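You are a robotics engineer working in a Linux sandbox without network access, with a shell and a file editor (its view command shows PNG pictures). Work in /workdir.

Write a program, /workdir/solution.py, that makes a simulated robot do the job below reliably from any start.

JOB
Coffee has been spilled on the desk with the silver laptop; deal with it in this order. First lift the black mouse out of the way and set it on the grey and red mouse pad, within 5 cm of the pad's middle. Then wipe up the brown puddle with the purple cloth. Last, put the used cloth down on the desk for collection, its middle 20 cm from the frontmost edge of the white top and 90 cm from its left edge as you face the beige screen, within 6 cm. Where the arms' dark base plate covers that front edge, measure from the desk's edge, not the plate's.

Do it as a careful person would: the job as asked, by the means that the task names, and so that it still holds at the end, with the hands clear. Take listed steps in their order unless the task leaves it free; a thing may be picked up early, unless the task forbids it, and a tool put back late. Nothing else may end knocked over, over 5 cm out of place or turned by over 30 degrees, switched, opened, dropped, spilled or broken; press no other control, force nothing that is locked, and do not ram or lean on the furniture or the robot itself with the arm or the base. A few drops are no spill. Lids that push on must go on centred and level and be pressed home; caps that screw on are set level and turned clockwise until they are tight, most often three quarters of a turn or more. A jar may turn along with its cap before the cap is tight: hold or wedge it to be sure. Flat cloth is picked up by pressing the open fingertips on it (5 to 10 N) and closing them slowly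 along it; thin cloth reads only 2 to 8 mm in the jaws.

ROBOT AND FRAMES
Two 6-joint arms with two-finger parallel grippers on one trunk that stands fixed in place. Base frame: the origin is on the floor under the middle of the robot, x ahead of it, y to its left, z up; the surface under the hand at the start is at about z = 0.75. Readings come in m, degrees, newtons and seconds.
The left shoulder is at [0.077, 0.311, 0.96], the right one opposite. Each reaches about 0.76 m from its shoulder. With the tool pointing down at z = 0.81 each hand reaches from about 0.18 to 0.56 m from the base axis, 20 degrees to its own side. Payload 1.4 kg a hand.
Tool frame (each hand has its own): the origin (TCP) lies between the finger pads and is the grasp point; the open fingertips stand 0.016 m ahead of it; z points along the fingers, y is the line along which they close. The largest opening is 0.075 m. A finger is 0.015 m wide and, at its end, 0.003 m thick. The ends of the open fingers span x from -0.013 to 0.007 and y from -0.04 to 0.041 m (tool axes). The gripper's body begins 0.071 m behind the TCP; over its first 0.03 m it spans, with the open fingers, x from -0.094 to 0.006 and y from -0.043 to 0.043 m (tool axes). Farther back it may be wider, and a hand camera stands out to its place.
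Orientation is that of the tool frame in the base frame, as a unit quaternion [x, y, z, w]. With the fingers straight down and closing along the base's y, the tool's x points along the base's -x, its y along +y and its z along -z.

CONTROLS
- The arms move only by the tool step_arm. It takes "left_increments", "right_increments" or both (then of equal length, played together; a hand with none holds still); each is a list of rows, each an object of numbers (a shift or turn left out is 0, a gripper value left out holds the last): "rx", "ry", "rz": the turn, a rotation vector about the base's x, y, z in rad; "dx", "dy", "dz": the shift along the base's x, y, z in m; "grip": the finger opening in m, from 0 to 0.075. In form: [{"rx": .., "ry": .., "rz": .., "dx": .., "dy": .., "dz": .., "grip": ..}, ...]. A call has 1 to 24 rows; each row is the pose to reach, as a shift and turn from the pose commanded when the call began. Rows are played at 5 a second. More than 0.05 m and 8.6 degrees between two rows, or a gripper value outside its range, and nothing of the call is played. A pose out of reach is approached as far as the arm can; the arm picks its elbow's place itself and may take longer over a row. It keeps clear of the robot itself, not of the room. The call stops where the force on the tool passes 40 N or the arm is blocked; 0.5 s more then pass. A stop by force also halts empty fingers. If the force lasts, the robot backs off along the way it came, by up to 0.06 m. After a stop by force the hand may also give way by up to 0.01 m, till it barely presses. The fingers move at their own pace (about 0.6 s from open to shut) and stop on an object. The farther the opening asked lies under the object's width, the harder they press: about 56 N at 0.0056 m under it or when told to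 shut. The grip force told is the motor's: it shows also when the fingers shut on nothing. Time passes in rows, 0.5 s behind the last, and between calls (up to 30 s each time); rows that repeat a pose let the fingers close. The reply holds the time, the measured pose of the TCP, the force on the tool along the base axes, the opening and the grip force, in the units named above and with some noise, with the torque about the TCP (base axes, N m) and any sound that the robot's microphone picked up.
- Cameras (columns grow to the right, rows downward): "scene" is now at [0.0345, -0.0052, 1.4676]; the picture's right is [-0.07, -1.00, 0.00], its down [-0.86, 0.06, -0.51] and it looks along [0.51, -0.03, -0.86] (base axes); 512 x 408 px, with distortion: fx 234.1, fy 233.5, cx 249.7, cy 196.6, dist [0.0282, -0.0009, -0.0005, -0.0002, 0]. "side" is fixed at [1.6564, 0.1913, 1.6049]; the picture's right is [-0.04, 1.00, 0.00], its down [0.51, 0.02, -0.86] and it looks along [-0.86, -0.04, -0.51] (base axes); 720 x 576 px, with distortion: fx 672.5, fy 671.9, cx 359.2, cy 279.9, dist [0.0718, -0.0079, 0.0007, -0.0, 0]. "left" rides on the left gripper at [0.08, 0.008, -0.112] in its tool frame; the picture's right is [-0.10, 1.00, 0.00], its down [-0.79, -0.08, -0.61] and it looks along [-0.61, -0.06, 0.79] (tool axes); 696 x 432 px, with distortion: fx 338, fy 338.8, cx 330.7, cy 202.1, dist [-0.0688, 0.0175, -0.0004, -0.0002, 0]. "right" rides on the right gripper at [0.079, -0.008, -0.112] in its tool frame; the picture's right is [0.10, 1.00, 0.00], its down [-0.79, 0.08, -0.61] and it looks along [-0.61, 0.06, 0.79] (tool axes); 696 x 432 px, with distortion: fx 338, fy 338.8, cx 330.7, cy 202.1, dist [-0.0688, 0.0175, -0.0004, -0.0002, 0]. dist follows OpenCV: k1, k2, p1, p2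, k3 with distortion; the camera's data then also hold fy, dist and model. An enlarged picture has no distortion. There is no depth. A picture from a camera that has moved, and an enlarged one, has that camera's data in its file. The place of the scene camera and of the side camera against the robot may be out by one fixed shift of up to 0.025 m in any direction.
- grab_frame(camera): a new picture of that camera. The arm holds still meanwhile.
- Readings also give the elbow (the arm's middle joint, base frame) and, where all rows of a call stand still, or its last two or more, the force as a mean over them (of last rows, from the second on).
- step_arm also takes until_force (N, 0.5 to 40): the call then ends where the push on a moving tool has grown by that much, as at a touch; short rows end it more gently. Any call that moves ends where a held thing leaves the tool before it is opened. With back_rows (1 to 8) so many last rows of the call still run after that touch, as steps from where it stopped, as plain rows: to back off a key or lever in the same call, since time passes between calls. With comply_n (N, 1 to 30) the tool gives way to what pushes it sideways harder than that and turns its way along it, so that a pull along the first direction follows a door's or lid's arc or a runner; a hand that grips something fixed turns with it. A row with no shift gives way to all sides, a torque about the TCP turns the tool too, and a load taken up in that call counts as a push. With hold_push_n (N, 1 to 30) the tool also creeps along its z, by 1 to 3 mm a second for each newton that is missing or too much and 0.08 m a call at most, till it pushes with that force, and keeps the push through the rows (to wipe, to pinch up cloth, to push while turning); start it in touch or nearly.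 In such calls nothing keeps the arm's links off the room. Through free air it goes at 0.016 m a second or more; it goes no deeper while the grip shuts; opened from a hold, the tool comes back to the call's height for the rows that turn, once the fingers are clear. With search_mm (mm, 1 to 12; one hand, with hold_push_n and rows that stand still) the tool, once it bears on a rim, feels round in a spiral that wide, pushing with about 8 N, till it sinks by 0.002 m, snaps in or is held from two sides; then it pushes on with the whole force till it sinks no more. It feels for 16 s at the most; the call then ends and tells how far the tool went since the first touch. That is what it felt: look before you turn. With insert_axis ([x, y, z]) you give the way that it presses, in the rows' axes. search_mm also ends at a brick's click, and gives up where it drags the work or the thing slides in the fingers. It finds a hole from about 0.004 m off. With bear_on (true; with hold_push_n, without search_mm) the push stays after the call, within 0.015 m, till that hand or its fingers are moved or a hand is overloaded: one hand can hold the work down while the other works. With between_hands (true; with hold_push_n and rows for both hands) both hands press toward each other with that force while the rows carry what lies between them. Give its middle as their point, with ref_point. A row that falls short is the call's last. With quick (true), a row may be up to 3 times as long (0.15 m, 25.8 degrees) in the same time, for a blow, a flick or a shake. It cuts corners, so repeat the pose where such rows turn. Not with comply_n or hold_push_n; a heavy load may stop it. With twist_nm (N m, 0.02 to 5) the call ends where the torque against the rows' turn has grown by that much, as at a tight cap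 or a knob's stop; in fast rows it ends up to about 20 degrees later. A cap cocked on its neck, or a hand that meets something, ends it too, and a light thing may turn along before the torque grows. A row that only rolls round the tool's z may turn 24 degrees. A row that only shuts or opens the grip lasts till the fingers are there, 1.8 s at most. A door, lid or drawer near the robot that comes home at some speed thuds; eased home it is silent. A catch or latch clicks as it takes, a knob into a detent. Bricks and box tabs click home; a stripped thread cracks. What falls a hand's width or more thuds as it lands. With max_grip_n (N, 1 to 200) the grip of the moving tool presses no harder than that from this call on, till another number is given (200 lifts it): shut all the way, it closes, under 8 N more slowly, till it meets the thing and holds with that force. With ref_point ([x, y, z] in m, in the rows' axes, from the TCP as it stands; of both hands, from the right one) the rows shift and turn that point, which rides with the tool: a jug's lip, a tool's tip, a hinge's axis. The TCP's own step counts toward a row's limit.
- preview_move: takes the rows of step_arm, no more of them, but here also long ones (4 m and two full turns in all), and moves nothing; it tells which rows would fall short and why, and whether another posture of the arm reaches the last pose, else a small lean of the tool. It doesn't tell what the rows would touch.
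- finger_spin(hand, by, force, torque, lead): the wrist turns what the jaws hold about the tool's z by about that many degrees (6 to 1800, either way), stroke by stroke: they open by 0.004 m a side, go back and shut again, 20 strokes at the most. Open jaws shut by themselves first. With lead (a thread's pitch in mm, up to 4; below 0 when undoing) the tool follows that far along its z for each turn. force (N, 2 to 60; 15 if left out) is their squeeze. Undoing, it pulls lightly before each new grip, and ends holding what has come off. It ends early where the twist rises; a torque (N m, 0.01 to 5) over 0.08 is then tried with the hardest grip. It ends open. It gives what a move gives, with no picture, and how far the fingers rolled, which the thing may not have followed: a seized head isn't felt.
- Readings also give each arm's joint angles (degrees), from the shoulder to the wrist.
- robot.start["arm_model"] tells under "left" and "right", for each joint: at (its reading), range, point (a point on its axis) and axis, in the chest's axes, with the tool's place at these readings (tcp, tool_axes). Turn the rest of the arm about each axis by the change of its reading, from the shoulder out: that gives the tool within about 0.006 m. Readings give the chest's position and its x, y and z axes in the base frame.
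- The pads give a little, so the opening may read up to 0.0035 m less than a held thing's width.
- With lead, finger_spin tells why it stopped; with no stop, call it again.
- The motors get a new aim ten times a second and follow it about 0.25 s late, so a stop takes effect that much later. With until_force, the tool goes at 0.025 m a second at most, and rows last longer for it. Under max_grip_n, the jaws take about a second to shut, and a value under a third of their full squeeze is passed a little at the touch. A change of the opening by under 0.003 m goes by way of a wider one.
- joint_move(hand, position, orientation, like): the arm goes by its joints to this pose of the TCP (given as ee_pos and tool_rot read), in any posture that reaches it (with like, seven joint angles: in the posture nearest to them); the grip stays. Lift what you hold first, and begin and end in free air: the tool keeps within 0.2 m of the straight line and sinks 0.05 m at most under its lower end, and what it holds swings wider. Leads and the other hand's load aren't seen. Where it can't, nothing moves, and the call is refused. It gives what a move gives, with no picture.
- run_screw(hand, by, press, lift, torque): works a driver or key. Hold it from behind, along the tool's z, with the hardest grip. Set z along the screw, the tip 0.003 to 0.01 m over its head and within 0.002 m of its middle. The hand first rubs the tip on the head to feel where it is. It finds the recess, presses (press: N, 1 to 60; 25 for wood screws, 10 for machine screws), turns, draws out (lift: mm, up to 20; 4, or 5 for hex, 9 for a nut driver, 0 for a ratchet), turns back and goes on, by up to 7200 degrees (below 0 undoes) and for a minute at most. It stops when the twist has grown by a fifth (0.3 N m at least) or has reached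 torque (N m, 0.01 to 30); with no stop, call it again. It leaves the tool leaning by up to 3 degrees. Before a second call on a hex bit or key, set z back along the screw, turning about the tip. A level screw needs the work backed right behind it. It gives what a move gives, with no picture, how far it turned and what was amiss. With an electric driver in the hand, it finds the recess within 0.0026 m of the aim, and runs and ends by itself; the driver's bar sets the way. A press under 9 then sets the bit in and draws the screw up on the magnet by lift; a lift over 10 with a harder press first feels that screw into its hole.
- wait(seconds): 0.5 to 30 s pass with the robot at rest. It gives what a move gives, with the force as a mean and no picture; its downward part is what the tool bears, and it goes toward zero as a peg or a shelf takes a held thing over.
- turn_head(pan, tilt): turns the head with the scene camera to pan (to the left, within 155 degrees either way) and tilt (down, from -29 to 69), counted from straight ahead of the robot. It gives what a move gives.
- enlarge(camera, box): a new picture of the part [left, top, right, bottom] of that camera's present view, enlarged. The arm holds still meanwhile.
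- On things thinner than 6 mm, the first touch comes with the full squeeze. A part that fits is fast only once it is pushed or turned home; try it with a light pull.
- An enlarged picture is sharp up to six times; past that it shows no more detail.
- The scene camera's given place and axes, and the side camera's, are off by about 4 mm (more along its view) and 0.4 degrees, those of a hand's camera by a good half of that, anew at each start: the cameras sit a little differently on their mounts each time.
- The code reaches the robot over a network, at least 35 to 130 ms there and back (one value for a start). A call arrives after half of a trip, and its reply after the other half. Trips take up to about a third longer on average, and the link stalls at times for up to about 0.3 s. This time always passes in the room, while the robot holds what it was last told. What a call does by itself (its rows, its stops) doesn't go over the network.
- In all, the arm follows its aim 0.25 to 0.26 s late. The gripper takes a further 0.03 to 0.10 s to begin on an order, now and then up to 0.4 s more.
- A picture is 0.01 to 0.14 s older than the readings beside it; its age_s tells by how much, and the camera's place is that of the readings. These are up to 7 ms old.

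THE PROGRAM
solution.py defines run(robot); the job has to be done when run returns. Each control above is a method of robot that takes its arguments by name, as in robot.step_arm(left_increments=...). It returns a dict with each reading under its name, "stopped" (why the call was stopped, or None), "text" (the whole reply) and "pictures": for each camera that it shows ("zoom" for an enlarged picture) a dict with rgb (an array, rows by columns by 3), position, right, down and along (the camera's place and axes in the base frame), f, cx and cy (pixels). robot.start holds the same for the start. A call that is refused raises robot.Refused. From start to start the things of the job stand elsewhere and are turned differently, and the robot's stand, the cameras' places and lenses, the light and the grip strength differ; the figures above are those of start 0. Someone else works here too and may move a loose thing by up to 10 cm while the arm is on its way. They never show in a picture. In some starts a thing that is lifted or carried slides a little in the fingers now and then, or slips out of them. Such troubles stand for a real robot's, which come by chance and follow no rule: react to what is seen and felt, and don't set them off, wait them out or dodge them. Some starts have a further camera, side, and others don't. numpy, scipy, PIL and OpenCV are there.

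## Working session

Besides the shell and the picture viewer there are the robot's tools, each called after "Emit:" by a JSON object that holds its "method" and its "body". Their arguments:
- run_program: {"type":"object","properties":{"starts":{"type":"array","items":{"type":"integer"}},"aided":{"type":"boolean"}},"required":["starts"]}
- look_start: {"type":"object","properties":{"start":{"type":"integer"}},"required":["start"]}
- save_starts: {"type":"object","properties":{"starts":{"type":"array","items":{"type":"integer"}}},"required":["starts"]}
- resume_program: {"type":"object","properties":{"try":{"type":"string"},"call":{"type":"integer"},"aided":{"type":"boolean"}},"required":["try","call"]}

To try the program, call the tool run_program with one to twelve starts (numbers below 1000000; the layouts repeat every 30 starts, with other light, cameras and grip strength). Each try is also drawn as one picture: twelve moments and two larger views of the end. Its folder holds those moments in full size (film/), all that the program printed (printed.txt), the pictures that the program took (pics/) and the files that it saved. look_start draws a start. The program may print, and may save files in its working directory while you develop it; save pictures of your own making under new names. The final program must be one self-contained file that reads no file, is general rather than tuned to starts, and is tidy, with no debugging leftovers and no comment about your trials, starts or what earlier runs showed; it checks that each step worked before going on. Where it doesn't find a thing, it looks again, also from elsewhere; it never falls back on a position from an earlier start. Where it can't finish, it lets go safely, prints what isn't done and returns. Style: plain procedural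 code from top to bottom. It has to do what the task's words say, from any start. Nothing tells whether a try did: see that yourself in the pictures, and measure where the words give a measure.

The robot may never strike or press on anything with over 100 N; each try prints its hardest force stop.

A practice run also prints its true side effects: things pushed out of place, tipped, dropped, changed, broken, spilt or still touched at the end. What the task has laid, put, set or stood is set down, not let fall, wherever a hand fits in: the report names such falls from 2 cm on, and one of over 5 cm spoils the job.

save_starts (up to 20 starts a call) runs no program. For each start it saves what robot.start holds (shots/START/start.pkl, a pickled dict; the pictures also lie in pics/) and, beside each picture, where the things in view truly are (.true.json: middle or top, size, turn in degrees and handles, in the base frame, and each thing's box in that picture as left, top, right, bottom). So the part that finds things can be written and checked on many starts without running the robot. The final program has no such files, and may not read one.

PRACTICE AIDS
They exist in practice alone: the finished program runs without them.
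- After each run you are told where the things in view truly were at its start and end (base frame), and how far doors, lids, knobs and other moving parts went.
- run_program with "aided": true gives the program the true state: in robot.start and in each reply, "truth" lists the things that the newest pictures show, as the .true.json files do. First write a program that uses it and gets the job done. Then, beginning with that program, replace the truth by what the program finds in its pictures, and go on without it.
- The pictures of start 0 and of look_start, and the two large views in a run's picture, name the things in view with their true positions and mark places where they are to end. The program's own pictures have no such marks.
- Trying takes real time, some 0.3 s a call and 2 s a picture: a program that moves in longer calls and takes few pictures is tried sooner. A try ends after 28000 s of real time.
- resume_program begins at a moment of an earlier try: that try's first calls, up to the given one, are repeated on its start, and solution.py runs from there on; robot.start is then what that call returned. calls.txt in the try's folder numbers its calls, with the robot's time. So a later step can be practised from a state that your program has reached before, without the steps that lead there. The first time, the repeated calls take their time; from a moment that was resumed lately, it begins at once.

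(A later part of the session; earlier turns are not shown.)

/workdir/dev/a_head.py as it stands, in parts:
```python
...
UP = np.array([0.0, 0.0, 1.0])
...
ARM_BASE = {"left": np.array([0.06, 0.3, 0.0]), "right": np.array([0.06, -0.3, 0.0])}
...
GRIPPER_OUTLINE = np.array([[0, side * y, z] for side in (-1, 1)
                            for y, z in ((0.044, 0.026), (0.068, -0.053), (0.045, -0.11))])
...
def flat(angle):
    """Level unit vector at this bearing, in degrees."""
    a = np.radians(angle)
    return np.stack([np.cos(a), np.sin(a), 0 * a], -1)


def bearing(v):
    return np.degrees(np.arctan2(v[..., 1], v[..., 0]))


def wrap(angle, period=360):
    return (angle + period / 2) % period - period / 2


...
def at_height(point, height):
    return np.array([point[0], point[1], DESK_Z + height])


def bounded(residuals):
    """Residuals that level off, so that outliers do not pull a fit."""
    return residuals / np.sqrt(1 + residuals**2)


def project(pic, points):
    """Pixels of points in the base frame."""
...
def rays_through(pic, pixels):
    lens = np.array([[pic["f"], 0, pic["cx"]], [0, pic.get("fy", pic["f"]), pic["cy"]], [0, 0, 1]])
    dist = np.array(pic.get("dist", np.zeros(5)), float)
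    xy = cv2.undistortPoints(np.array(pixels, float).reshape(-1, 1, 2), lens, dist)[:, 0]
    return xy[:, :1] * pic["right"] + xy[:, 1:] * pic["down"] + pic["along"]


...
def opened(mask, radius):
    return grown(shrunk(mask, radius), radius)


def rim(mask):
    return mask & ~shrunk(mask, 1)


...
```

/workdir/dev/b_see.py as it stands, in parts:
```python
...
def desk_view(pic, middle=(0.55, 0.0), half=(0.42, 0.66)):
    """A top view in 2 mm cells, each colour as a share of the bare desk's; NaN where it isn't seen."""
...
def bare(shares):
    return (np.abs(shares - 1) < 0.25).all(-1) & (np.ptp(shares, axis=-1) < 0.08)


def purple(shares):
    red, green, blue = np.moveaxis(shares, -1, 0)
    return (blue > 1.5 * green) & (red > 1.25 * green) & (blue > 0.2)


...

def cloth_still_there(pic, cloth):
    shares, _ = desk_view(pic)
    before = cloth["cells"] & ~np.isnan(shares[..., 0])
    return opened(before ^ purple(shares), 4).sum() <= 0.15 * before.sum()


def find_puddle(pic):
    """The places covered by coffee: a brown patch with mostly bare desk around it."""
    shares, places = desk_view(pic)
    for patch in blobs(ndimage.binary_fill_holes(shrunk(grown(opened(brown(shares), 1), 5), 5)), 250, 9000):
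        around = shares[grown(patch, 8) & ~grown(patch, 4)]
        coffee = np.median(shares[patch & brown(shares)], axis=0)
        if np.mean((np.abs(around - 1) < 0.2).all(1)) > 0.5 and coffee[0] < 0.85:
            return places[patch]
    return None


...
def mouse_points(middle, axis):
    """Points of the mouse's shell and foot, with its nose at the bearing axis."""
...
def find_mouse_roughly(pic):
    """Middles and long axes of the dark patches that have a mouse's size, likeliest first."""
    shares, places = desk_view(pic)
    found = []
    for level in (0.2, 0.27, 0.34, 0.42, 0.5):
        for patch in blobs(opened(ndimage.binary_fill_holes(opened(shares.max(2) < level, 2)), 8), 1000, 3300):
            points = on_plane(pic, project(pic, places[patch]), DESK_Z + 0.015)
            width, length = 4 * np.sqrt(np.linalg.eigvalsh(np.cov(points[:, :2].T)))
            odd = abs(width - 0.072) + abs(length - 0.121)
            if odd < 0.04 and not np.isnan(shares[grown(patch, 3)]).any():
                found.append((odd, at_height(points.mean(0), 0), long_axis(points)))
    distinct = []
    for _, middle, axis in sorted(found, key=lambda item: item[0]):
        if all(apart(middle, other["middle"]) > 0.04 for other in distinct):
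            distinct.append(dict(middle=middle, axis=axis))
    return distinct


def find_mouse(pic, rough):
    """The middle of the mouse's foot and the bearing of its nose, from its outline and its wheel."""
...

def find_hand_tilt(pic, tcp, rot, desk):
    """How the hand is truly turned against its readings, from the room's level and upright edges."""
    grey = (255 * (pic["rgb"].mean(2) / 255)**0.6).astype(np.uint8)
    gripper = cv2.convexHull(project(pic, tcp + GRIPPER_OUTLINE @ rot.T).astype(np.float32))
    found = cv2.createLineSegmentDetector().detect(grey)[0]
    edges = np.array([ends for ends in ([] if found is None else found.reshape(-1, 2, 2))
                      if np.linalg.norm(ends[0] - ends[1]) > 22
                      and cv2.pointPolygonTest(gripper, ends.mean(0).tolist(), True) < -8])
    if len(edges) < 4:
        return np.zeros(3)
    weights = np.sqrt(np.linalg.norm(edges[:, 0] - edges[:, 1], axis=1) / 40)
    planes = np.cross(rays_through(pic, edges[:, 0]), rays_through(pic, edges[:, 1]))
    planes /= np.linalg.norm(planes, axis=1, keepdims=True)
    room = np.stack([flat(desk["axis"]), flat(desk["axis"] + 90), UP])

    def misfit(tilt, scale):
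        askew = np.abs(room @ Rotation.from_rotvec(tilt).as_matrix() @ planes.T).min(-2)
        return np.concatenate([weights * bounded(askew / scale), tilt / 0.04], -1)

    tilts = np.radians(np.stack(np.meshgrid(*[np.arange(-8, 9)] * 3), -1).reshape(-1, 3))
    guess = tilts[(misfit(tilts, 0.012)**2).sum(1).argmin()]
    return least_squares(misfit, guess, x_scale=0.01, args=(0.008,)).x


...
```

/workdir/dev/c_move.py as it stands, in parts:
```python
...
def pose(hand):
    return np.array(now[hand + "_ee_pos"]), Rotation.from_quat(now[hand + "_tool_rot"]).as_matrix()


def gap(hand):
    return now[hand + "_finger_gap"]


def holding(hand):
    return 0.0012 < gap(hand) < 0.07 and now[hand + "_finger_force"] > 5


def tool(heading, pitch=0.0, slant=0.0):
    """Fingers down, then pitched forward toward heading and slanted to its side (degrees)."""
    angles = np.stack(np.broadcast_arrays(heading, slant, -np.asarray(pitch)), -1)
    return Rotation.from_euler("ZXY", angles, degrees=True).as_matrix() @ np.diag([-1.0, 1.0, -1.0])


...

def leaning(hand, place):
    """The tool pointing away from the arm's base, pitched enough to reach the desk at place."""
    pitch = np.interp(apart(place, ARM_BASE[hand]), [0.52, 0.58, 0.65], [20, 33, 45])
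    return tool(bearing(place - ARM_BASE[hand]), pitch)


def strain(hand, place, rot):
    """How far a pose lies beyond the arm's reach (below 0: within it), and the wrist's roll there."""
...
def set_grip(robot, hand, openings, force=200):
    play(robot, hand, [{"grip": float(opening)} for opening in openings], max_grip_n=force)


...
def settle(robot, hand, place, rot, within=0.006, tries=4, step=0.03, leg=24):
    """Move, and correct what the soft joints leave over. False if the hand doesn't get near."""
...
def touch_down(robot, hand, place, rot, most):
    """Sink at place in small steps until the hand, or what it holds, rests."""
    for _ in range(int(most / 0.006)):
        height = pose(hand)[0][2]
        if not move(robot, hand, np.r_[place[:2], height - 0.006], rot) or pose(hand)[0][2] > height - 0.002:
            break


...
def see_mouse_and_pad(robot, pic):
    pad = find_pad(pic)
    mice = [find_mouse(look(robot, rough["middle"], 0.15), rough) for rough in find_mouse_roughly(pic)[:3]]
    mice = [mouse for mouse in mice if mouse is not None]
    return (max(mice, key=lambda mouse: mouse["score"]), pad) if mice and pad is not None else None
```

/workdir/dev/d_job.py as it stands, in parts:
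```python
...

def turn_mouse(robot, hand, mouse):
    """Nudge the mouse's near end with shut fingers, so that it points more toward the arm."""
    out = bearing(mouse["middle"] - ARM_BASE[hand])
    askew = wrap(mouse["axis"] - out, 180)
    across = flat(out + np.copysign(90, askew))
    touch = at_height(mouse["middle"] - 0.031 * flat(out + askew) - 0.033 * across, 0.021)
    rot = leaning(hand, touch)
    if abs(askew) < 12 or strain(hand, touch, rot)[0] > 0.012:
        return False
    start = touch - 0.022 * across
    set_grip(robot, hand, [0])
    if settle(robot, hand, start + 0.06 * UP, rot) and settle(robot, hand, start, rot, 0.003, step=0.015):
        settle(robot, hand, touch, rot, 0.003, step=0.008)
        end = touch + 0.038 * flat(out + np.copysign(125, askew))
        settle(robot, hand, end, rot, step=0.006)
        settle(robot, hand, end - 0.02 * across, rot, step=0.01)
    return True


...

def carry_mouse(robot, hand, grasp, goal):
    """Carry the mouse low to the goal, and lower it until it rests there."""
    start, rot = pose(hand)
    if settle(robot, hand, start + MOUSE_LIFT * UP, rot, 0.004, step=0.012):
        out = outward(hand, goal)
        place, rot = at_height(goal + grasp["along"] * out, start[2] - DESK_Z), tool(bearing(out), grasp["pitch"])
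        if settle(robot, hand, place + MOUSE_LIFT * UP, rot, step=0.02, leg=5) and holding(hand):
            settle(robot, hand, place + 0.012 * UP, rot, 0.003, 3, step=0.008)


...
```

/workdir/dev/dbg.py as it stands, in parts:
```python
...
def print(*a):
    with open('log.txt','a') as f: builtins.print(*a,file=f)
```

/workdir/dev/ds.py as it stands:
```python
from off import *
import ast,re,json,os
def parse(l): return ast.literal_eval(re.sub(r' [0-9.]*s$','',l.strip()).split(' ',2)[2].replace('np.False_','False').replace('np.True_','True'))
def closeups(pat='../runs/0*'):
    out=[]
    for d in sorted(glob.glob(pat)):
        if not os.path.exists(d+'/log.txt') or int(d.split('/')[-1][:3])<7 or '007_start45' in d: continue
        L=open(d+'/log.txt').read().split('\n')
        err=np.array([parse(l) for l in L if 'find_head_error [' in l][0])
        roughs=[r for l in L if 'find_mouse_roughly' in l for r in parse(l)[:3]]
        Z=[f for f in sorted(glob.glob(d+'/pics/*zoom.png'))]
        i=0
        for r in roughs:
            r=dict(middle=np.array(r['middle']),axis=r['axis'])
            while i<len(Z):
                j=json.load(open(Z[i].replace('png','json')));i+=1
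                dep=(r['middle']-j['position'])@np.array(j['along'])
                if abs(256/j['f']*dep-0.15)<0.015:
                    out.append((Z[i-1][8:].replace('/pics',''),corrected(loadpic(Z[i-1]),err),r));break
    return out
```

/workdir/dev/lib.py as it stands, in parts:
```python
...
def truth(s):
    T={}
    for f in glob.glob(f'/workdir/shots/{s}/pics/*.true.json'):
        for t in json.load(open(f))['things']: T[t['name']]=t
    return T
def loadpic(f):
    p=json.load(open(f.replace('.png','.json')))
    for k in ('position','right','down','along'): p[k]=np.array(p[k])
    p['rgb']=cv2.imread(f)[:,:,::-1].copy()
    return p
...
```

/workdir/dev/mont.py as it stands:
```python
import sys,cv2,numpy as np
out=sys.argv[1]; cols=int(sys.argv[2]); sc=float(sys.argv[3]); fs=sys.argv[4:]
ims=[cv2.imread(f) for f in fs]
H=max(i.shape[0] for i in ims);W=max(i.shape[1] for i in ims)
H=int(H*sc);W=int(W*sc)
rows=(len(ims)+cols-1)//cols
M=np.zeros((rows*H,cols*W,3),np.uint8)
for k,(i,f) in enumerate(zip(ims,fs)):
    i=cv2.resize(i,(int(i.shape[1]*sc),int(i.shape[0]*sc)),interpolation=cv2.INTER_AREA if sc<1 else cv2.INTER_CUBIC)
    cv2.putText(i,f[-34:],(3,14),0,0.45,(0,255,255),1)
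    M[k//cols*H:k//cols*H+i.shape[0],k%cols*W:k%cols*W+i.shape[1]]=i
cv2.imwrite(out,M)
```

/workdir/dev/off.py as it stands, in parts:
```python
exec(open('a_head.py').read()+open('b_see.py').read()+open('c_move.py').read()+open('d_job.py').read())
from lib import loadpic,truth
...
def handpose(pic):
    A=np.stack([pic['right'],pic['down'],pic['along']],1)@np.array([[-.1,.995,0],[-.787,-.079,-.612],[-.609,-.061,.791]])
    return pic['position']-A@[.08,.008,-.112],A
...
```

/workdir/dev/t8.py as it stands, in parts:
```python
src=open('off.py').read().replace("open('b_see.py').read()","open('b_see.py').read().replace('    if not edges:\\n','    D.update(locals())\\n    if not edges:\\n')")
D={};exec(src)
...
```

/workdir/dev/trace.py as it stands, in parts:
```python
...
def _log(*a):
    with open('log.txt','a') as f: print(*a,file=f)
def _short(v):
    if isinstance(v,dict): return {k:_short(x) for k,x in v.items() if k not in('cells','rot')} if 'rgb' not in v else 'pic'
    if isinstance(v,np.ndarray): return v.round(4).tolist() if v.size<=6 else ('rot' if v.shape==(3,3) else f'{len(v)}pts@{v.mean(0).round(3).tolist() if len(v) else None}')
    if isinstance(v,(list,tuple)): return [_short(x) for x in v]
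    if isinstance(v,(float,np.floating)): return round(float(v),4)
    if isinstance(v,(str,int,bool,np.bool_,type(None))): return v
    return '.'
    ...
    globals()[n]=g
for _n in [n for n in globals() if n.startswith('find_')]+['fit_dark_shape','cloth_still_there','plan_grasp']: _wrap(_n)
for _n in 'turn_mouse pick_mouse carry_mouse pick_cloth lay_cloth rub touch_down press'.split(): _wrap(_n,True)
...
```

```bash
cd /workdir; grep -n "find_cloth\|still_there" runs/011_start65/log.txt | cut -c1-120; for s in 32 39; do grep "find_mouse \|plan_grasp\|find_hand" -B1 runs/011_start$s/log.txt | grep -v "^--\| l n=\|fit_dark_shape \[\[0\.[5-7]" | cut -c1-150; done; ls runs/011_start65/pics/*zoom.png | tr '\n' ' ' | sed 's/runs.011_start65.pics.//g'; python3 dev/mont.py /tmp/m.png 4 0.55 $(ls runs/011_start32/pics/*left.png runs/011_start39/pics/*left.png | grep -v 000_)
```

```text
96:  = find_cloth {'middle': [0.6246, -0.3831, 0.75]} 0.1s
100:  = cloth_still_there True 0.1s
178:  = find_cloth {'middle': [0.336, -0.1062, 0.75]} 0.1s
182:  = cloth_still_there False 0.1s
186:  = find_cloth {'middle': [0.3361, -0.1061, 0.75]} 0.1s
190:  = cloth_still_there False 0.1s
194:  = find_cloth {'middle': [0.3361, -0.1061, 0.75]} 0.1s
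198:  = cloth_still_there False 0.1s
202:  = find_cloth {'middle': [0.3362, -0.106, 0.75]} 0.1s
206:  = cloth_still_there False 0.1s
210:  = find_cloth {'middle': [0.3363, -0.1058, 0.75]} 0.1s
214:  = cloth_still_there False 0.1s
218:  = find_cloth {'middle': [0.3367, -0.1056, 0.75]} 0.1s
  = find_mouse {'middle': [0.6554, 0.2214, 0.75], 'axis': 117.983, 'score': 0.9444} 0.3s
  = plan_grasp {'place': [0.6512, 0.2294, 0.768], 'pitch': 45.0, 'along': -0.009} 0.0s
  = find_hand_tilt [0.0258, -0.0089, 0.0892] 0.0s
  = fit_dark_shape [[-0.004, -0.0016, 0.0015, 0.1983], 0.8472] 0.1s
  = find_hand_shift [-0.004, -0.0016, 0.0015] 0.1s
  = find_hand_tilt [0.0371, -0.0732, 0.0912] 0.0s
  = fit_dark_shape [[0.0064, 0.0119, 0.0248, -0.3954], 0.5625] 0.1s
  = find_hand_shift None 0.1s
  = find_mouse {'middle': [0.6554, 0.2214, 0.75], 'axis': 117.9403, 'score': 0.9444} 0.3s
  = plan_grasp {'place': [0.6512, 0.2293, 0.768], 'pitch': 45.0, 'along': -0.009} 0.0s
  = find_hand_tilt [0.0269, -0.0086, 0.0891] 0.0s
  = fit_dark_shape [[-0.0039, -0.0019, 0.0017, 0.1019], 0.8472] 0.0s
  = find_hand_shift [-0.0039, -0.0019, 0.0017] 0.0s
  = find_hand_tilt [0.0298, -0.0104, 0.0811] 0.0s
  = fit_dark_shape [[-0.0055, -0.0045, 0.0003, 0.1361], 0.8056] 0.1s
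  = find_hand_shift [-0.0055, -0.0045, 0.0003] 0.1s
  = find_mouse {'middle': [0.6029, -0.0725, 0.75], 'axis': 155.1055, 'score': 0.8125} 0.3s
  = find_mouse {'middle': [0.6028, -0.0725, 0.75], 'axis': 155.1678, 'score': 0.8403} 0.3s
  = find_mouse {'middle': [0.6912, 0.2187, 0.75], 'axis': -16.2139, 'score': 0.9514} 0.2s
  = plan_grasp {'place': [0.6826, 0.2212, 0.768], 'pitch': 40.0, 'along': -0.009} 0.0s
  = find_hand_tilt [-0.0234, -0.096, 0.0153] 0.0s
  = fit_dark_shape [[-0.0118, 0.0013, 0.0193, -0.788], 0.7778] 0.1s
  = find_hand_shift [-0.0118, 0.0013, 0.0193] 0.1s
  = find_hand_tilt [-0.0233, -0.0966, 0.0197] 0.0s
  = fit_dark_shape [[0.0077, -0.0036, 0.0037, 0.177], 0.4931] 0.1s
  = find_hand_shift None 0.1s
  = find_mouse {'middle': [0.6912, 0.2187, 0.75], 'axis': -16.2697, 'score': 0.9514} 0.2s
  = plan_grasp {'place': [0.6826, 0.2212, 0.768], 'pitch': 40.0, 'along': -0.009} 0.0s
  = find_hand_tilt [-0.0232, -0.0959, 0.0144] 0.0s
  = fit_dark_shape [[-0.0116, 0.0015, 0.0193, -0.4401], 0.7778] 0.1s
  = find_hand_shift [-0.0116, 0.0015, 0.0193] 0.1s
  = find_hand_tilt [-0.0236, -0.0944, 0.0182] 0.0s
  = fit_dark_shape [[0.007, -0.0034, 0.0041, -0.4511], 0.4861] 0.1s
  = find_hand_shift None 0.1s
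  = find_mouse {'middle': [0.6912, 0.2187, 0.75], 'axis': -16.2681, 'score': 0.9514} 0.2s
  = plan_grasp {'place': [0.6826, 0.2212, 0.768], 'pitch': 40.0, 'along': -0.009} 0.0s
  = find_hand_tilt [-0.0215, -0.0967, 0.0174] 0.0s
  = fit_dark_shape [[-0.0117, 0.001, 0.0192, -0.4522], 0.7917] 0.1s
  = find_hand_shift [-0.0117, 0.001, 0.0192] 0.1s
  = find_hand_tilt [-0.0234, -0.1124, 0.02] 0.0s
  = fit_dark_shape [[-0.0051, 0.0003, 0.0221, -0.5312], 0.7569] 0.1s
  = find_hand_shift [-0.0051, 0.0003, 0.0221] 0.1s
  = find_mouse {'middle': [0.6066, -0.0219, 0.75], 'axis': -26.3137, 'score': 0.8194} 0.2s
  = find_mouse {'middle': [0.6066, -0.0218, 0.75], 'axis': -26.2517, 'score': 0.8125} 0.3s
006_zoom.png 016_zoom.png 017_zoom.png 031_zoom.png 032_zoom.png 071_zoom.png 072_zoom.png 073_zoom.png 074_zoom.png 075_zoom.png 079_zoom.png 102_zoom.png 114_zoom.png 128_zoom.png 140_zoom.png 143_zoom.png 147_zoom.png 150_zoom.png 154_zoom.png 157_zoom.png 160_zoom.png 164_zoom.png 167_zoom.png 170_zoom.png 174_zoom.png 175_zoom.png 176_zoom.png 
```

View /tmp/m.png

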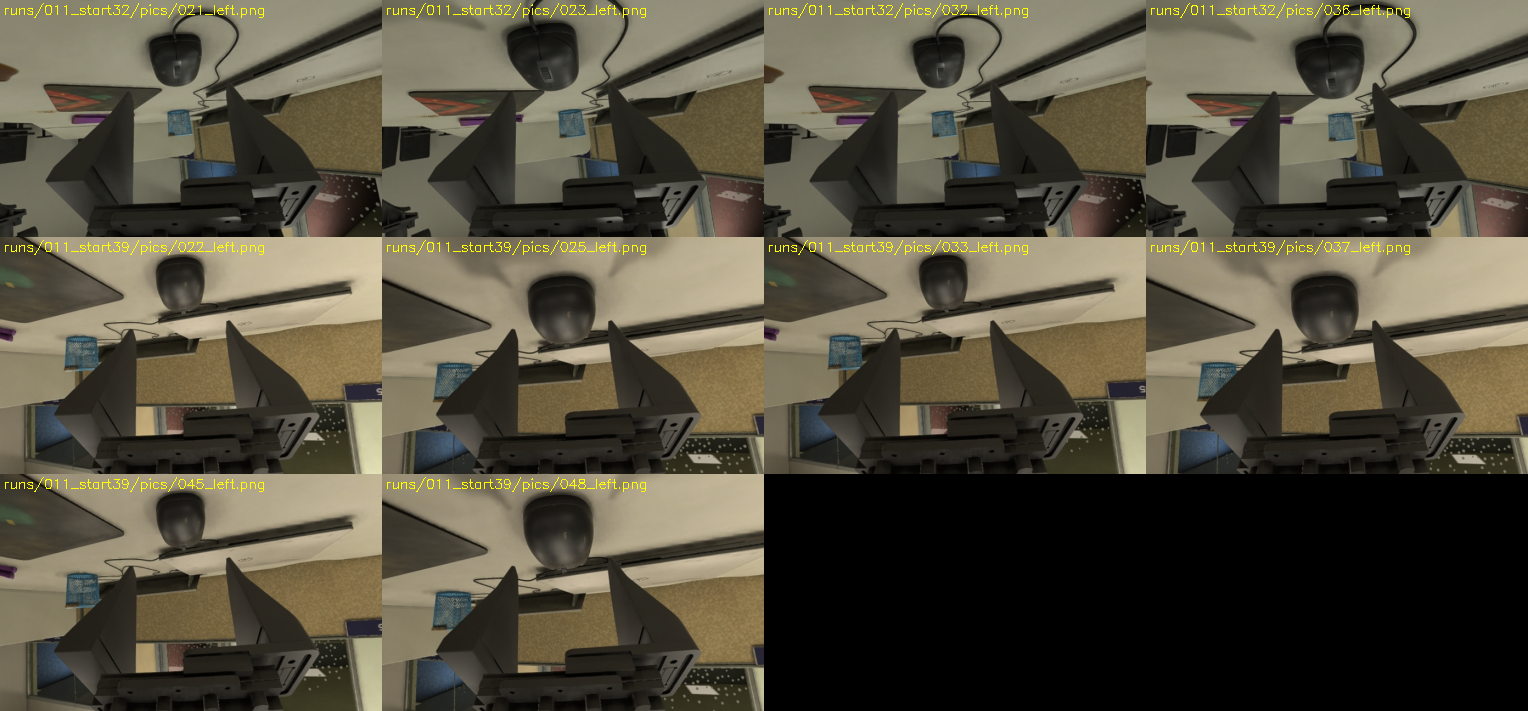

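```bash
cd /workdir/dev; sed -n 178,184p ../runs/011_start65/log.txt | cut -c1-150; cat > t14.py <<'E'
from ds import *
T=[]
for f in ('140','143'):
    pic=loadpic(f'../runs/011_start65/pics/{f}_zoom.png');pic['arms']=np.zeros((0,3))
    sh,pl=desk_view(pic)
    a=np.clip(np.nan_to_num(sh)*200,0,255).astype(np.uint8);a[rim(purple(sh))]=(0,255,0);T.append(a[::-1,::-1,::-1])
cv2.imwrite('/tmp/m.png',np.hstack(T))
E
python3 t14.py
```

```text
  = find_cloth {'middle': [0.336, -0.1062, 0.75]} 0.1s
>> pick_cloth ['right', {'middle': [0.336, -0.1062, 0.75]}]
    177.9 r n=14 p=[ 0.309 -0.125  0.873] e=[1.4 0.9 2.7] lat=-0.1 er=0.6 tilt=20 F=[1.8, 1.1, 1.5] gap=0.0749 gf=0.1  
    179.2 r n=4 p=[ 0.324 -0.117  0.812] e=[-0.1 -2.   1.6] lat=-1.6 er=0.4 tilt=20 F=[-0.6, -0.9, 2.5] gap=0.0749 gf=0.1  
  = cloth_still_there False 0.1s
<< pick_cloth False 0.1s
    180.7 r n=4 p=[ 0.322 -0.119  0.88 ] e=[-1.3 -1.9 -9.7] lat=-0.7 er=1.1 tilt=19 F=[-0.2, 0.6, -2.4] gap=0.0749 gf=0.1  
```

View /tmp/m.png

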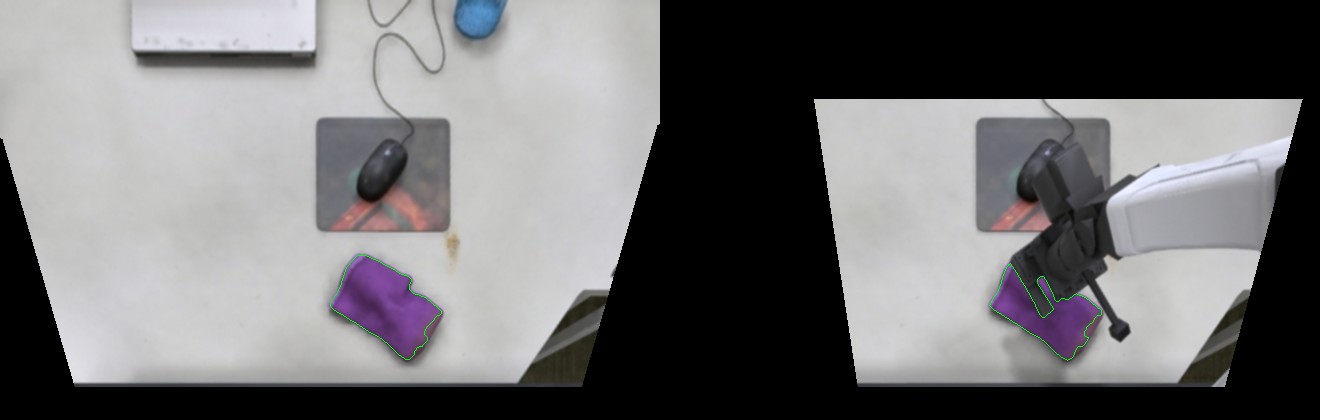

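```bash
cd /workdir/dev; cat > t15.py <<'E'
from ds import *
A=[];B=[]
for d in sorted(glob.glob('../runs/0[01][8901]_*')):
    if not os.path.exists(d+'/log.txt'): continue
    L=open(d+'/log.txt').read().split('\n')
    t=[parse(l) for l in L if 'find_hand_tilt [' in l][-1];s=[parse(l) for l in L if 'find_hand_shift [' in l][-1]
    hp=loadpic(sorted(glob.glob(d+'/pics/*left.png'))[-1]);tcp,R=handpose(hp)
    A.append(np.cross(t,R[:,2])@R);B.append(np.array(s)@R);print(d[8:],np.degrees(t)@R,B[-1]*1000)
A=np.array(A);B=np.array(B)
for i in(0,1):
    k=A[:,i]@B[:,i]/(A[:,i]@A[:,i]);print(i,k,np.sqrt(np.mean(B[:,i]**2)),np.sqrt(np.mean((B[:,i]-k*A[:,i])**2)))
for s in(4,5,15):
    T=truth(s)['mouse'];m=at_height(T['centre'],0);out=bearing(m-ARM_BASE['left']);ask=wrap(T['yaw']+90-out,180)
    side=flat(out-np.copysign(90,ask));P=mouse_points(m,T['yaw']+90);c=P[(P@side).argmax()]
    print(s,ask,(c-m)@flat(out),(c-m)@side,[round(float(strain('left',at_height(c-.008*flat(out),.02),tool(out+np.copysign(y,ask),45))[0]),4) for y in(0,12,24,30)])
E
python3 t15.py
```

```text
008_start40 [-0.3 -0.6  2.1] [1.  0.9 0.7]
008_start45 [-2.2  0.3  1. ] [-1.7 -2.9 -2.8]
008_start47 [ 1.6 -0.6  0.5] [-3.9 -2.  -1. ]
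009_start31 [ 1.6  1.3 -2.2] [1.  0.6 2.6]
009_start38 [0.9 2.4 4. ] [2.7 1.3 2.1]
009_start42 [ 0.6  2.7 -1. ] [ 0.4  0.6 11.6]
009_start48 [-2.1  3.   6.8] [ 2.8  7.7 11.5]
009_start60 [-0.3  1.2 -1.5] [1.6 5.6 1.7]
009_start64 [-1.8  0.5  2.3] [-2.1 -1.6  2.3]
010_start120 [ 0.   1.1 -1.4] [-1.   2.1  5.8]
010_start44 [-0.  -0.2 -2. ] [-1.9 -2.5 -0.1]
010_start49 [-0.7 -0.6  0.5] [-0.7  5.4  1.4]
010_start67 [ 1.  -0.2  1.1] [-1.4 -0.1  3.7]
010_start68 [1.1 2.4 4. ] [6.7 3.9 2.2]
010_start70 [-0.1 -0.9  2.7] [ 1.6  5.1 -0.7]
010_start78 [-3.6  2.8  5.9] [ 5.   4.8 10.7]
010_start90 [ 0.2  1.1 -1.1] [-1.4  1.   8.5]
011_start32 [-4.2  1.3 -2.3] [-1.5 -6.8  1.3]
011_start33 [1.1 2.3 1.9] [3.  2.  5.4]
011_start39 [-1.1 -6.6 -0.5] [ -8.9  -1.5 -20.8]
011_start41 [ 3.6 -3.  -6.2] [ 2.3 -1.3 -0.7]
011_start43 [ 0.5  0.3 -2.6] [-1.2 -1.3 -0.4]
011_start46 [ 1.  -0.9  0.2] [ 1.1 -4.9 -1.8]
011_start65 [ 1.6  1.6 -3. ] [-1.5  0.9 -0.1]
011_start66 [-1.4 -1.2 -0.8] [1.3 0.7 2.2]
011_start75 [-2.2  0.   2.1] [ 3.   2.7 -3.3]
011_start77 [ 1.5 -1.   0.2] [ 1.9  3.4 -6.4]
011_start79 [-1.1 -0.4  1.1] [-2.9 -4.1  5.1]
011_start94 [-1.6  0.7  2.5] [-1.8  4.9  6.2]
0 0.05001050070553884 0.0029377093046023314 0.002402412843698707
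1 0.0053943859209954256 0.0034858712523325864 0.0034821312849428764
4 -38.84127955202672 -0.022826171921397895 0.05137563503660843 [-0.0111, -0.0059, 0.0052, 0.013]
5 60.6154444064984 -0.011738232385883826 0.05651074146084964 [-0.0325, -0.027, -0.0155, -0.0075]
15 -87.30732684933118 0.005942139442250618 0.058844124420785224 [-0.1082, -0.102, -0.0898, -0.0813]
```

```bash
cd /workdir/dev; python3 - <<'E'
s=open('b_see.py').read()
a=s.index("def cloth_still_there"); b=s.index("def find_puddle")
s=s[:a]+'''def cloth_still_there(pic, cloth):
    """False if bare desk shows where the cloth was, or cloth where it wasn't."""
    shares, _ = desk_view(pic)
    return opened(np.where(cloth["cells"], bare(shares), purple(shares)), 4).sum() < 300


'''+s[b:]
s=s.replace('other["middle"]) > 0.04 for','other["middle"]) > 0.015 for')
a=s.index("def find_hand_tilt")
s=s[:a]+'''def find_room_edges(pic, tcp, rot):
    """The straight edges in a hand picture: the normal of each one's plane of sight, and a weight."""
    grey = (255 * (pic["rgb"].mean(2) / 255)**0.6).astype(np.uint8)
    gripper = cv2.convexHull(project(pic, tcp + GRIPPER_OUTLINE @ rot.T).astype(np.float32))
    found = cv2.createLineSegmentDetector().detect(grey)[0]
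    edges = []
    for ends in [] if found is None else found.reshape(-1, 2, 2):
        length = np.linalg.norm(ends[0] - ends[1])
        if length > 22 and cv2.pointPolygonTest(gripper, ends.mean(0).tolist(), True) < -8:
            normal = np.cross(*rays_through(pic, ends))
            edges.append(np.r_[normal / np.linalg.norm(normal), np.sqrt(length / 40)])
    return np.reshape(edges, (-1, 4))


def find_hand_tilt(views, desk):
    """How the hand is truly turned against its readings, from the room's level and upright edges.

    The edges of all views so far give a rough value, and those of the newest refine it.
    """
    room = np.stack([flat(desk["axis"]), flat(desk["axis"] + 90), UP])

    def misfit(tilt, edges, scale):
        askew = np.abs(room @ Rotation.from_rotvec(tilt).as_matrix() @ edges[:, :3].T).min(-2)
        return np.concatenate([edges[:, 3] * bounded(askew / scale), tilt / 0.04], -1)

    tilts = np.radians(np.stack(np.meshgrid(*[np.arange(-9, 10)] * 3), -1).reshape(-1, 3))
    guess = tilts[(misfit(tilts, np.concatenate(views), 0.012)**2).sum(1).argmin()]
    return least_squares(misfit, guess, x_scale=0.01, args=(views[-1], 0.008)).x


def find_hand_shift(pic, tcp, tilt, mouse, guess):
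    """How the hand is truly shifted against the mouse; None if the mouse isn't where it was."""
    def shape(v):
        shell = mouse_points(mouse["middle"], mouse["axis"] + v[3])
        return tcp + (shell - tcp - v[:3]) @ Rotation.from_rotvec(tilt).as_matrix()

    values, score = fit_dark_shape(pic, shape, np.r_[guess, 0], np.array([0.01, 0.01, 0.007, 2]), 0.45)
    near = np.linalg.norm(values[:3]) < 0.035 and abs(values[3]) < 7
    return values[:3] if near and score > 0.55 else None
'''
open('b_see.py','w').write(s)
s=open('c_move.py').read()
s=s.replace("find_mouse_roughly(pic)[:3]","find_mouse_roughly(pic)[:4]")
open('c_move.py','w').write(s)

s=open('d_job.py').read()
a=s.index("def turn_mouse"); b=s.index("def carry_mouse")
s=s[:a]+'''def line_up(robot, hand, mouse, place, rot, desk):
    """Close in on a pose at the mouse, looking twice with the hand camera.

    Gives the shift and the turn that make up for the hand's error; None if the mouse has moved.
    """
    aside = 0.058 * -rot[2, 2] - 0.02
    views, error, turn = [], np.zeros(3), np.eye(3)
    for offset in ([aside, 0, -0.11], [aside / 2, 0, -0.055]):
        if not settle(robot, hand, place - error + rot @ offset, turn @ rot, 0.004):
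            return None
        pic = robot.grab_frame(camera=hand)["pictures"][hand]
        views.append(find_room_edges(pic, *pose(hand)))
        tilt = find_hand_tilt(views, desk)
        error = find_hand_shift(pic, pose(hand)[0], tilt, mouse, error)
        if error is None:
            return None
        turn = Rotation.from_rotvec(-tilt).as_matrix()
    return -error, turn


def turn_mouse(robot, hand, mouse, desk):
    """Nudge the mouse's near end so that it points more toward the arm. False if that can't be done.

    The shut fingers point in at the flank, so that only their tips touch it, below the buttons.
    """
    out = bearing(mouse["middle"] - ARM_BASE[hand])
    askew = wrap(mouse["axis"] - out, 180)
    across = flat(out + np.copysign(90, askew))
    touch = at_height(mouse["middle"] - 0.033 * flat(out + askew) - 0.036 * across, 0.021)
    if abs(askew) < 12 or strain(hand, touch, leaning(hand, touch))[0] > 0.012:
        return False
    over = at_height(mouse["middle"] - 0.03 * flat(out), 0.035)
    correction = line_up(robot, hand, mouse, over, leaning(hand, over - 0.04 * flat(out)), desk)
    if correction is None:
        return True
    rot = correction[1] @ leaning(hand, touch, np.copysign(20, askew))
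    touch = touch + correction[0]
    start, end = touch - 0.02 * across, touch + 0.038 * flat(out + np.copysign(120, askew))
    set_grip(robot, hand, [0])
    if settle(robot, hand, start + 0.06 * UP, rot) and settle(robot, hand, start, rot, 0.003, step=0.015):
        settle(robot, hand, touch, rot, 0.003, step=0.008)
        settle(robot, hand, end, rot, step=0.006)
        settle(robot, hand, end - 0.02 * across, rot, step=0.01)
    return True


def pick_mouse(robot, hand, mouse, grasp, desk):
    """Slide the open fingers down the mouse's flanks, rest their tips on the desk and grip."""
    correction = line_up(robot, hand, mouse, grasp["place"], grasp["rot"], desk)
    if correction is None:
        return False
    place, rot = grasp["place"] + correction[0], correction[1] @ grasp["rot"]
    for back in (0.04, 0.02, 0.006):
        if not settle(robot, hand, place - back * grasp["rot"][:, 2], rot, 0.0015, 8, step=0.008):
            return False
    touch_down(robot, hand, place, rot, 0.025)
    set_grip(robot, hand, [0, 0], force=30)
    return holding(hand) and gap(hand) > 0.052


'''+s[b:]
s=s.replace("turn_mouse(robot, hand, mouse):\n                return","turn_mouse(robot, hand, mouse, desk):\n                return")
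open('d_job.py','w').write(s)
s=open('c_move.py').read()
s=s.replace("def leaning(hand, place):","def leaning(hand, place, aside=0):").replace("return tool(bearing(place - ARM_BASE[hand]), pitch)","return tool(bearing(place - ARM_BASE[hand]) + aside, pitch)")
open('c_move.py','w').write(s)
s=open('trace.py').read()
s=s.replace("+['fit_dark_shape','cloth","+['cloth")
s+='''
_fds=fit_dark_shape
def fit_dark_shape(*a):
    r=_fds(*a)
    if len(r[0])==4: _log('  = hand_fit',_short(r))
    return r
'''
open('trace.py','w').write(s)
E
cat > t16.py <<'E'
from ds import *
rng=np.random.default_rng(1);bad=0;N=0
C=closeups('../runs/0[01][8901]*')
for d in sorted(set(n.split('/')[0] for n,_,_ in C)):
    L=open('../runs/'+d+'/log.txt').read().split('\n')
    desk=[parse(l) for l in L if 'find_desk {' in l][0]
    F=sorted(glob.glob('../runs/'+d+'/pics/*left.png'))[1:]
    for pair in zip(F[::2],F[1::2]):
        k=pair[0].split('/')[-1]
        ms=[find_mouse(c[1],c[2]) for c in C if c[0].startswith(d+'/') and c[0].split('/')[1]<k and c[2]['middle'][0]>.4]
        m=[x for x in ms if x][-1]
        views=[];e=np.zeros(3);o=[];P=[]
        for f in pair:
            hp=loadpic(f);tcp,R=handpose(hp);views.append(find_room_edges(hp,tcp,R));t=find_hand_tilt(views,desk)
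            P.append((hp,tcp,t))
            e=find_hand_shift(hp,tcp,t,m,e);o.append(f'{np.degrees(t)} {None if e is None else e*1000}')
            if e is None: break
        if e is None or np.abs(P[0][2]-P[1][2]).max()>.012 or '32' in d or '39' in d: print(d,o)
        for i in range(6):
            off=flat(rng.uniform(0,360))*rng.uniform(.015,.1);m2=dict(middle=m['middle']+off,axis=m['axis']+rng.uniform(-15,15)*(i%2));g=np.zeros(3);N+=1
            for hp,tcp,t in P:
                g=find_hand_shift(hp,tcp,t,m2,g)
                if g is None: break
            if g is not None and np.linalg.norm(g-e-off)>.01: bad+=1;print('   false',(g-e-off)*1000,(g-e-off)@flat(m['axis']+90)*1000)
print(bad,N, find_hand_tilt([np.zeros((0,4))],desk))
E
python3 t16.py
```

```text
008_start45 ['[ 0.8 -1.1  0.3] [ 0.2 -0.6  3.1]', '[ 0.6 -2.4  0.3] [-3.1 -0.4  3.1]']
010_start68 ['[ 0.7  3.  -2.8] [-8.7  0.7 -2.3]', '[ 0.9  3.  -3.6] [-8.3 -1.5 -3.9]']
010_start78 ['[ 1.1  0.8 -3.3] [ -9.4   6.8 -11.4]', '[ 1.2  7.4 -0.4] [ -2.2   3.6 -11.8]']
010_start78 ['[ 1.   1.1 -3.3] [ -9.7   5.7 -10.7]', '[ 0.9  7.2 -1.7] [ -2.6   4.6 -10.6]']
011_start32 ['[ 1.5 -0.5  5.1] [-4.  -1.5  1.5]', '[ 2.3 -0.9  5.1] None']
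011_start32 ['[ 1.5 -0.5  5.1] [-3.8 -1.8  1.7]', '[ 1.7 -0.6  4.6] [-5.5 -4.3  0.4]']
011_start39 ['[-1.3 -5.5  0.9] [-11.6   1.2  19.2]', '[-1.3 -5.5  1.1] [-11.    1.1  16.3]']
011_start39 ['[-1.3 -5.5  0.8] [-11.4   1.4  19.2]', '[-1.4 -5.4  1. ] [-11.    1.3  16.1]']
011_start39 ['[-1.2 -5.5  1. ] [-11.7   1.1  19.3]', '[-1.3 -6.4  1.1] [-5.8  0.5 22.7]']
011_start41 ['[-6.8  3.6  3.6] [-1.2  0.4  3.8]', '[-6.3  3.4  2.9] [-2.3  1.4 -0.5]']
0 198 [0. 0. 0.]
```

```bash
cd /workdir/dev; sed -n '/>> pick_mouse/,/<< pick_mouse/p' ../runs/011_start32/log.txt | cut -c1-150 | head -24; cat > t17.py <<'E'
from ds import *
T=[]
for d,fs in(('011_start32',('023','036')),('010_start78',('020','023'))):
    L=open('../runs/'+d+'/log.txt').read().split('\n');desk=[parse(l) for l in L if 'find_desk {' in l][0]
    C=closeups('../runs/'+d);m=find_mouse(*C[0][1:])
    for f in fs:
        hp=loadpic(f'../runs/{d}/pics/{f}_left.png');tcp,R=handpose(hp);E=find_room_edges(hp,tcp,R)
        t=find_hand_tilt([E],desk)
        if d[-1]=='2' and f=='023': t=np.radians([2.3,-.9,5.1])
        print(d,f,np.degrees(t),tcp*1000,hp['age_s'],len(E))
        im=(255*(hp['rgb'][:,:,::-1]/255.)**.6).astype(np.uint8).copy()
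        room=np.stack([flat(desk['axis']),flat(desk['axis']+90),UP])@Rotation.from_rotvec(t).as_matrix()
        for ends in cv2.createLineSegmentDetector().detect((255*(hp["rgb"].mean(2)/255)**.6).astype(np.uint8))[0].reshape(-1,2,2):
            if np.linalg.norm(ends[0]-ends[1])>22:
                n=np.cross(*rays_through(hp,ends));a=np.abs(room@n)/np.linalg.norm(n)
                cv2.line(im,*[tuple(int(x) for x in e) for e in ends],[(0,0,255),(0,255,0),(255,0,0)][a.argmin()] if a.min()<.008 else (255,255,255),1)
        pts=tcp+(mouse_points(m['middle'],m['axis'])-tcp-[-.004,-.0015,.0015])@Rotation.from_rotvec(t).as_matrix()
        cv2.polylines(im,[cv2.convexHull(project(hp,pts).round().astype(np.int32))],True,(0,255,255),1)
        T.append(im)
cv2.imwrite('/tmp/m.png',np.vstack([np.hstack(T[:2]),np.hstack(T[2:])]))
E
python3 t17.py
```

```text
>> pick_mouse ['left', {'middle': [0.6554, 0.2214, 0.75], 'axis': 117.983, 'score': 0.9444}, {'place': [0.6512, 0.2294, 0.768], 'pitch': 45.0, 'along'
    22.6 l n=23 p=[0.604 0.315 0.836] e=[-3.2  4.   5.3] lat=-0.9 er=0.9 tilt=45 F=[-9.8, -2.5, -0.3] gap=0.0749 gf=0.2  
    23.3 l n=1 p=[0.61  0.31  0.833] e=[ 2.2 -1.   1.9] lat=1.5 er=0.8 tilt=45 F=[0.2, 0.7, 1.5] gap=0.0749 gf=0.0  
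  = find_hand_tilt [0.0258, -0.0089, 0.0892] 0.0s
  = fit_dark_shape [[-0.004, -0.0016, 0.0015, 0.1983], 0.8472] 0.1s
  = find_hand_shift [-0.004, -0.0016, 0.0015] 0.1s
    24.5 l n=2 p=[0.631 0.273 0.792] e=[-2.4  0.9 -5.5] lat=-1.7 er=1.1 tilt=46 F=[-0.7, -0.4, 0.5] gap=0.0749 gf=0.1  
  = find_hand_tilt [0.0371, -0.0732, 0.0912] 0.0s
  = fit_dark_shape [[0.0064, 0.0119, 0.0248, -0.3954], 0.5625] 0.1s
  = find_hand_shift None 0.1s
<< pick_mouse False 0.2s
>> pick_mouse ['left', {'middle': [0.6554, 0.2214, 0.75], 'axis': 117.9403, 'score': 0.9444}, {'place': [0.6512, 0.2293, 0.768], 'pitch': 45.0, 'along
    37.3 l n=23 p=[0.602 0.313 0.835] e=[-5.8  2.2  4.3] lat=-4.1 er=1.4 tilt=45 F=[-7.8, -1.8, 1.6] gap=0.0749 gf=0.1  
    38.1 l n=1 p=[0.61  0.312 0.831] e=[2.  1.  0.4] lat=2.2 er=0.6 tilt=45 F=[-9.9, -2.8, 1.5] gap=0.0749 gf=0.1  
  = find_hand_tilt [0.0269, -0.0086, 0.0891] 0.0s
  = fit_dark_shape [[-0.0039, -0.0019, 0.0017, 0.1019], 0.8472] 0.0s
  = find_hand_shift [-0.0039, -0.0019, 0.0017] 0.0s
    39.4 l n=2 p=[0.627 0.269 0.787] e=[ -6.   -2.9 -11.2] lat=-6.4 er=2.4 tilt=46 F=[-3.8, -0.3, -0.2] gap=0.0749 gf=0.0  
    40.2 l n=1 p=[0.638 0.272 0.802] e=[ 4.7 -0.1  4.5] lat=4.2 er=1.9 tilt=47 F=[8.4, 1.3, -0.7] gap=0.0749 gf=0.1  
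    41.1 l n=1 p=[0.633 0.271 0.802] e=[-0.7 -1.   4.2] lat=-1.1 er=0.3 tilt=46 F=[-11.1, -1.8, -0.3] gap=0.0749 gf=0.0  
  = find_hand_tilt [0.0298, -0.0104, 0.0811] 0.0s
  = fit_dark_shape [[-0.0055, -0.0045, 0.0003, 0.1361], 0.8056] 0.1s
  = find_hand_shift [-0.0055, -0.0045, 0.0003] 0.1s
    42.5 l n=3 p=[0.635 0.259 0.799] e=[-8.2  0.4  3.4] lat=-7.4 er=0.4 tilt=47 F=[-5.2, -0.2, 0.6] gap=0.0749 gf=0.0  
011_start32 023 [ 2.3 -0.9  5.1] [630.8 272.7 790.4] 0.038 82
011_start32 036 [ 1.7 -0.6  4.6] [633.9 271.4 802.9] 0.036 82
010_start78 020 [ 1.1  0.8 -3.3] [589.4 196.6 831.6] 0.073 45
010_start78 023 [1.2 1.9 0.1] [622.2 230.1 809.4] 0.097 40
```

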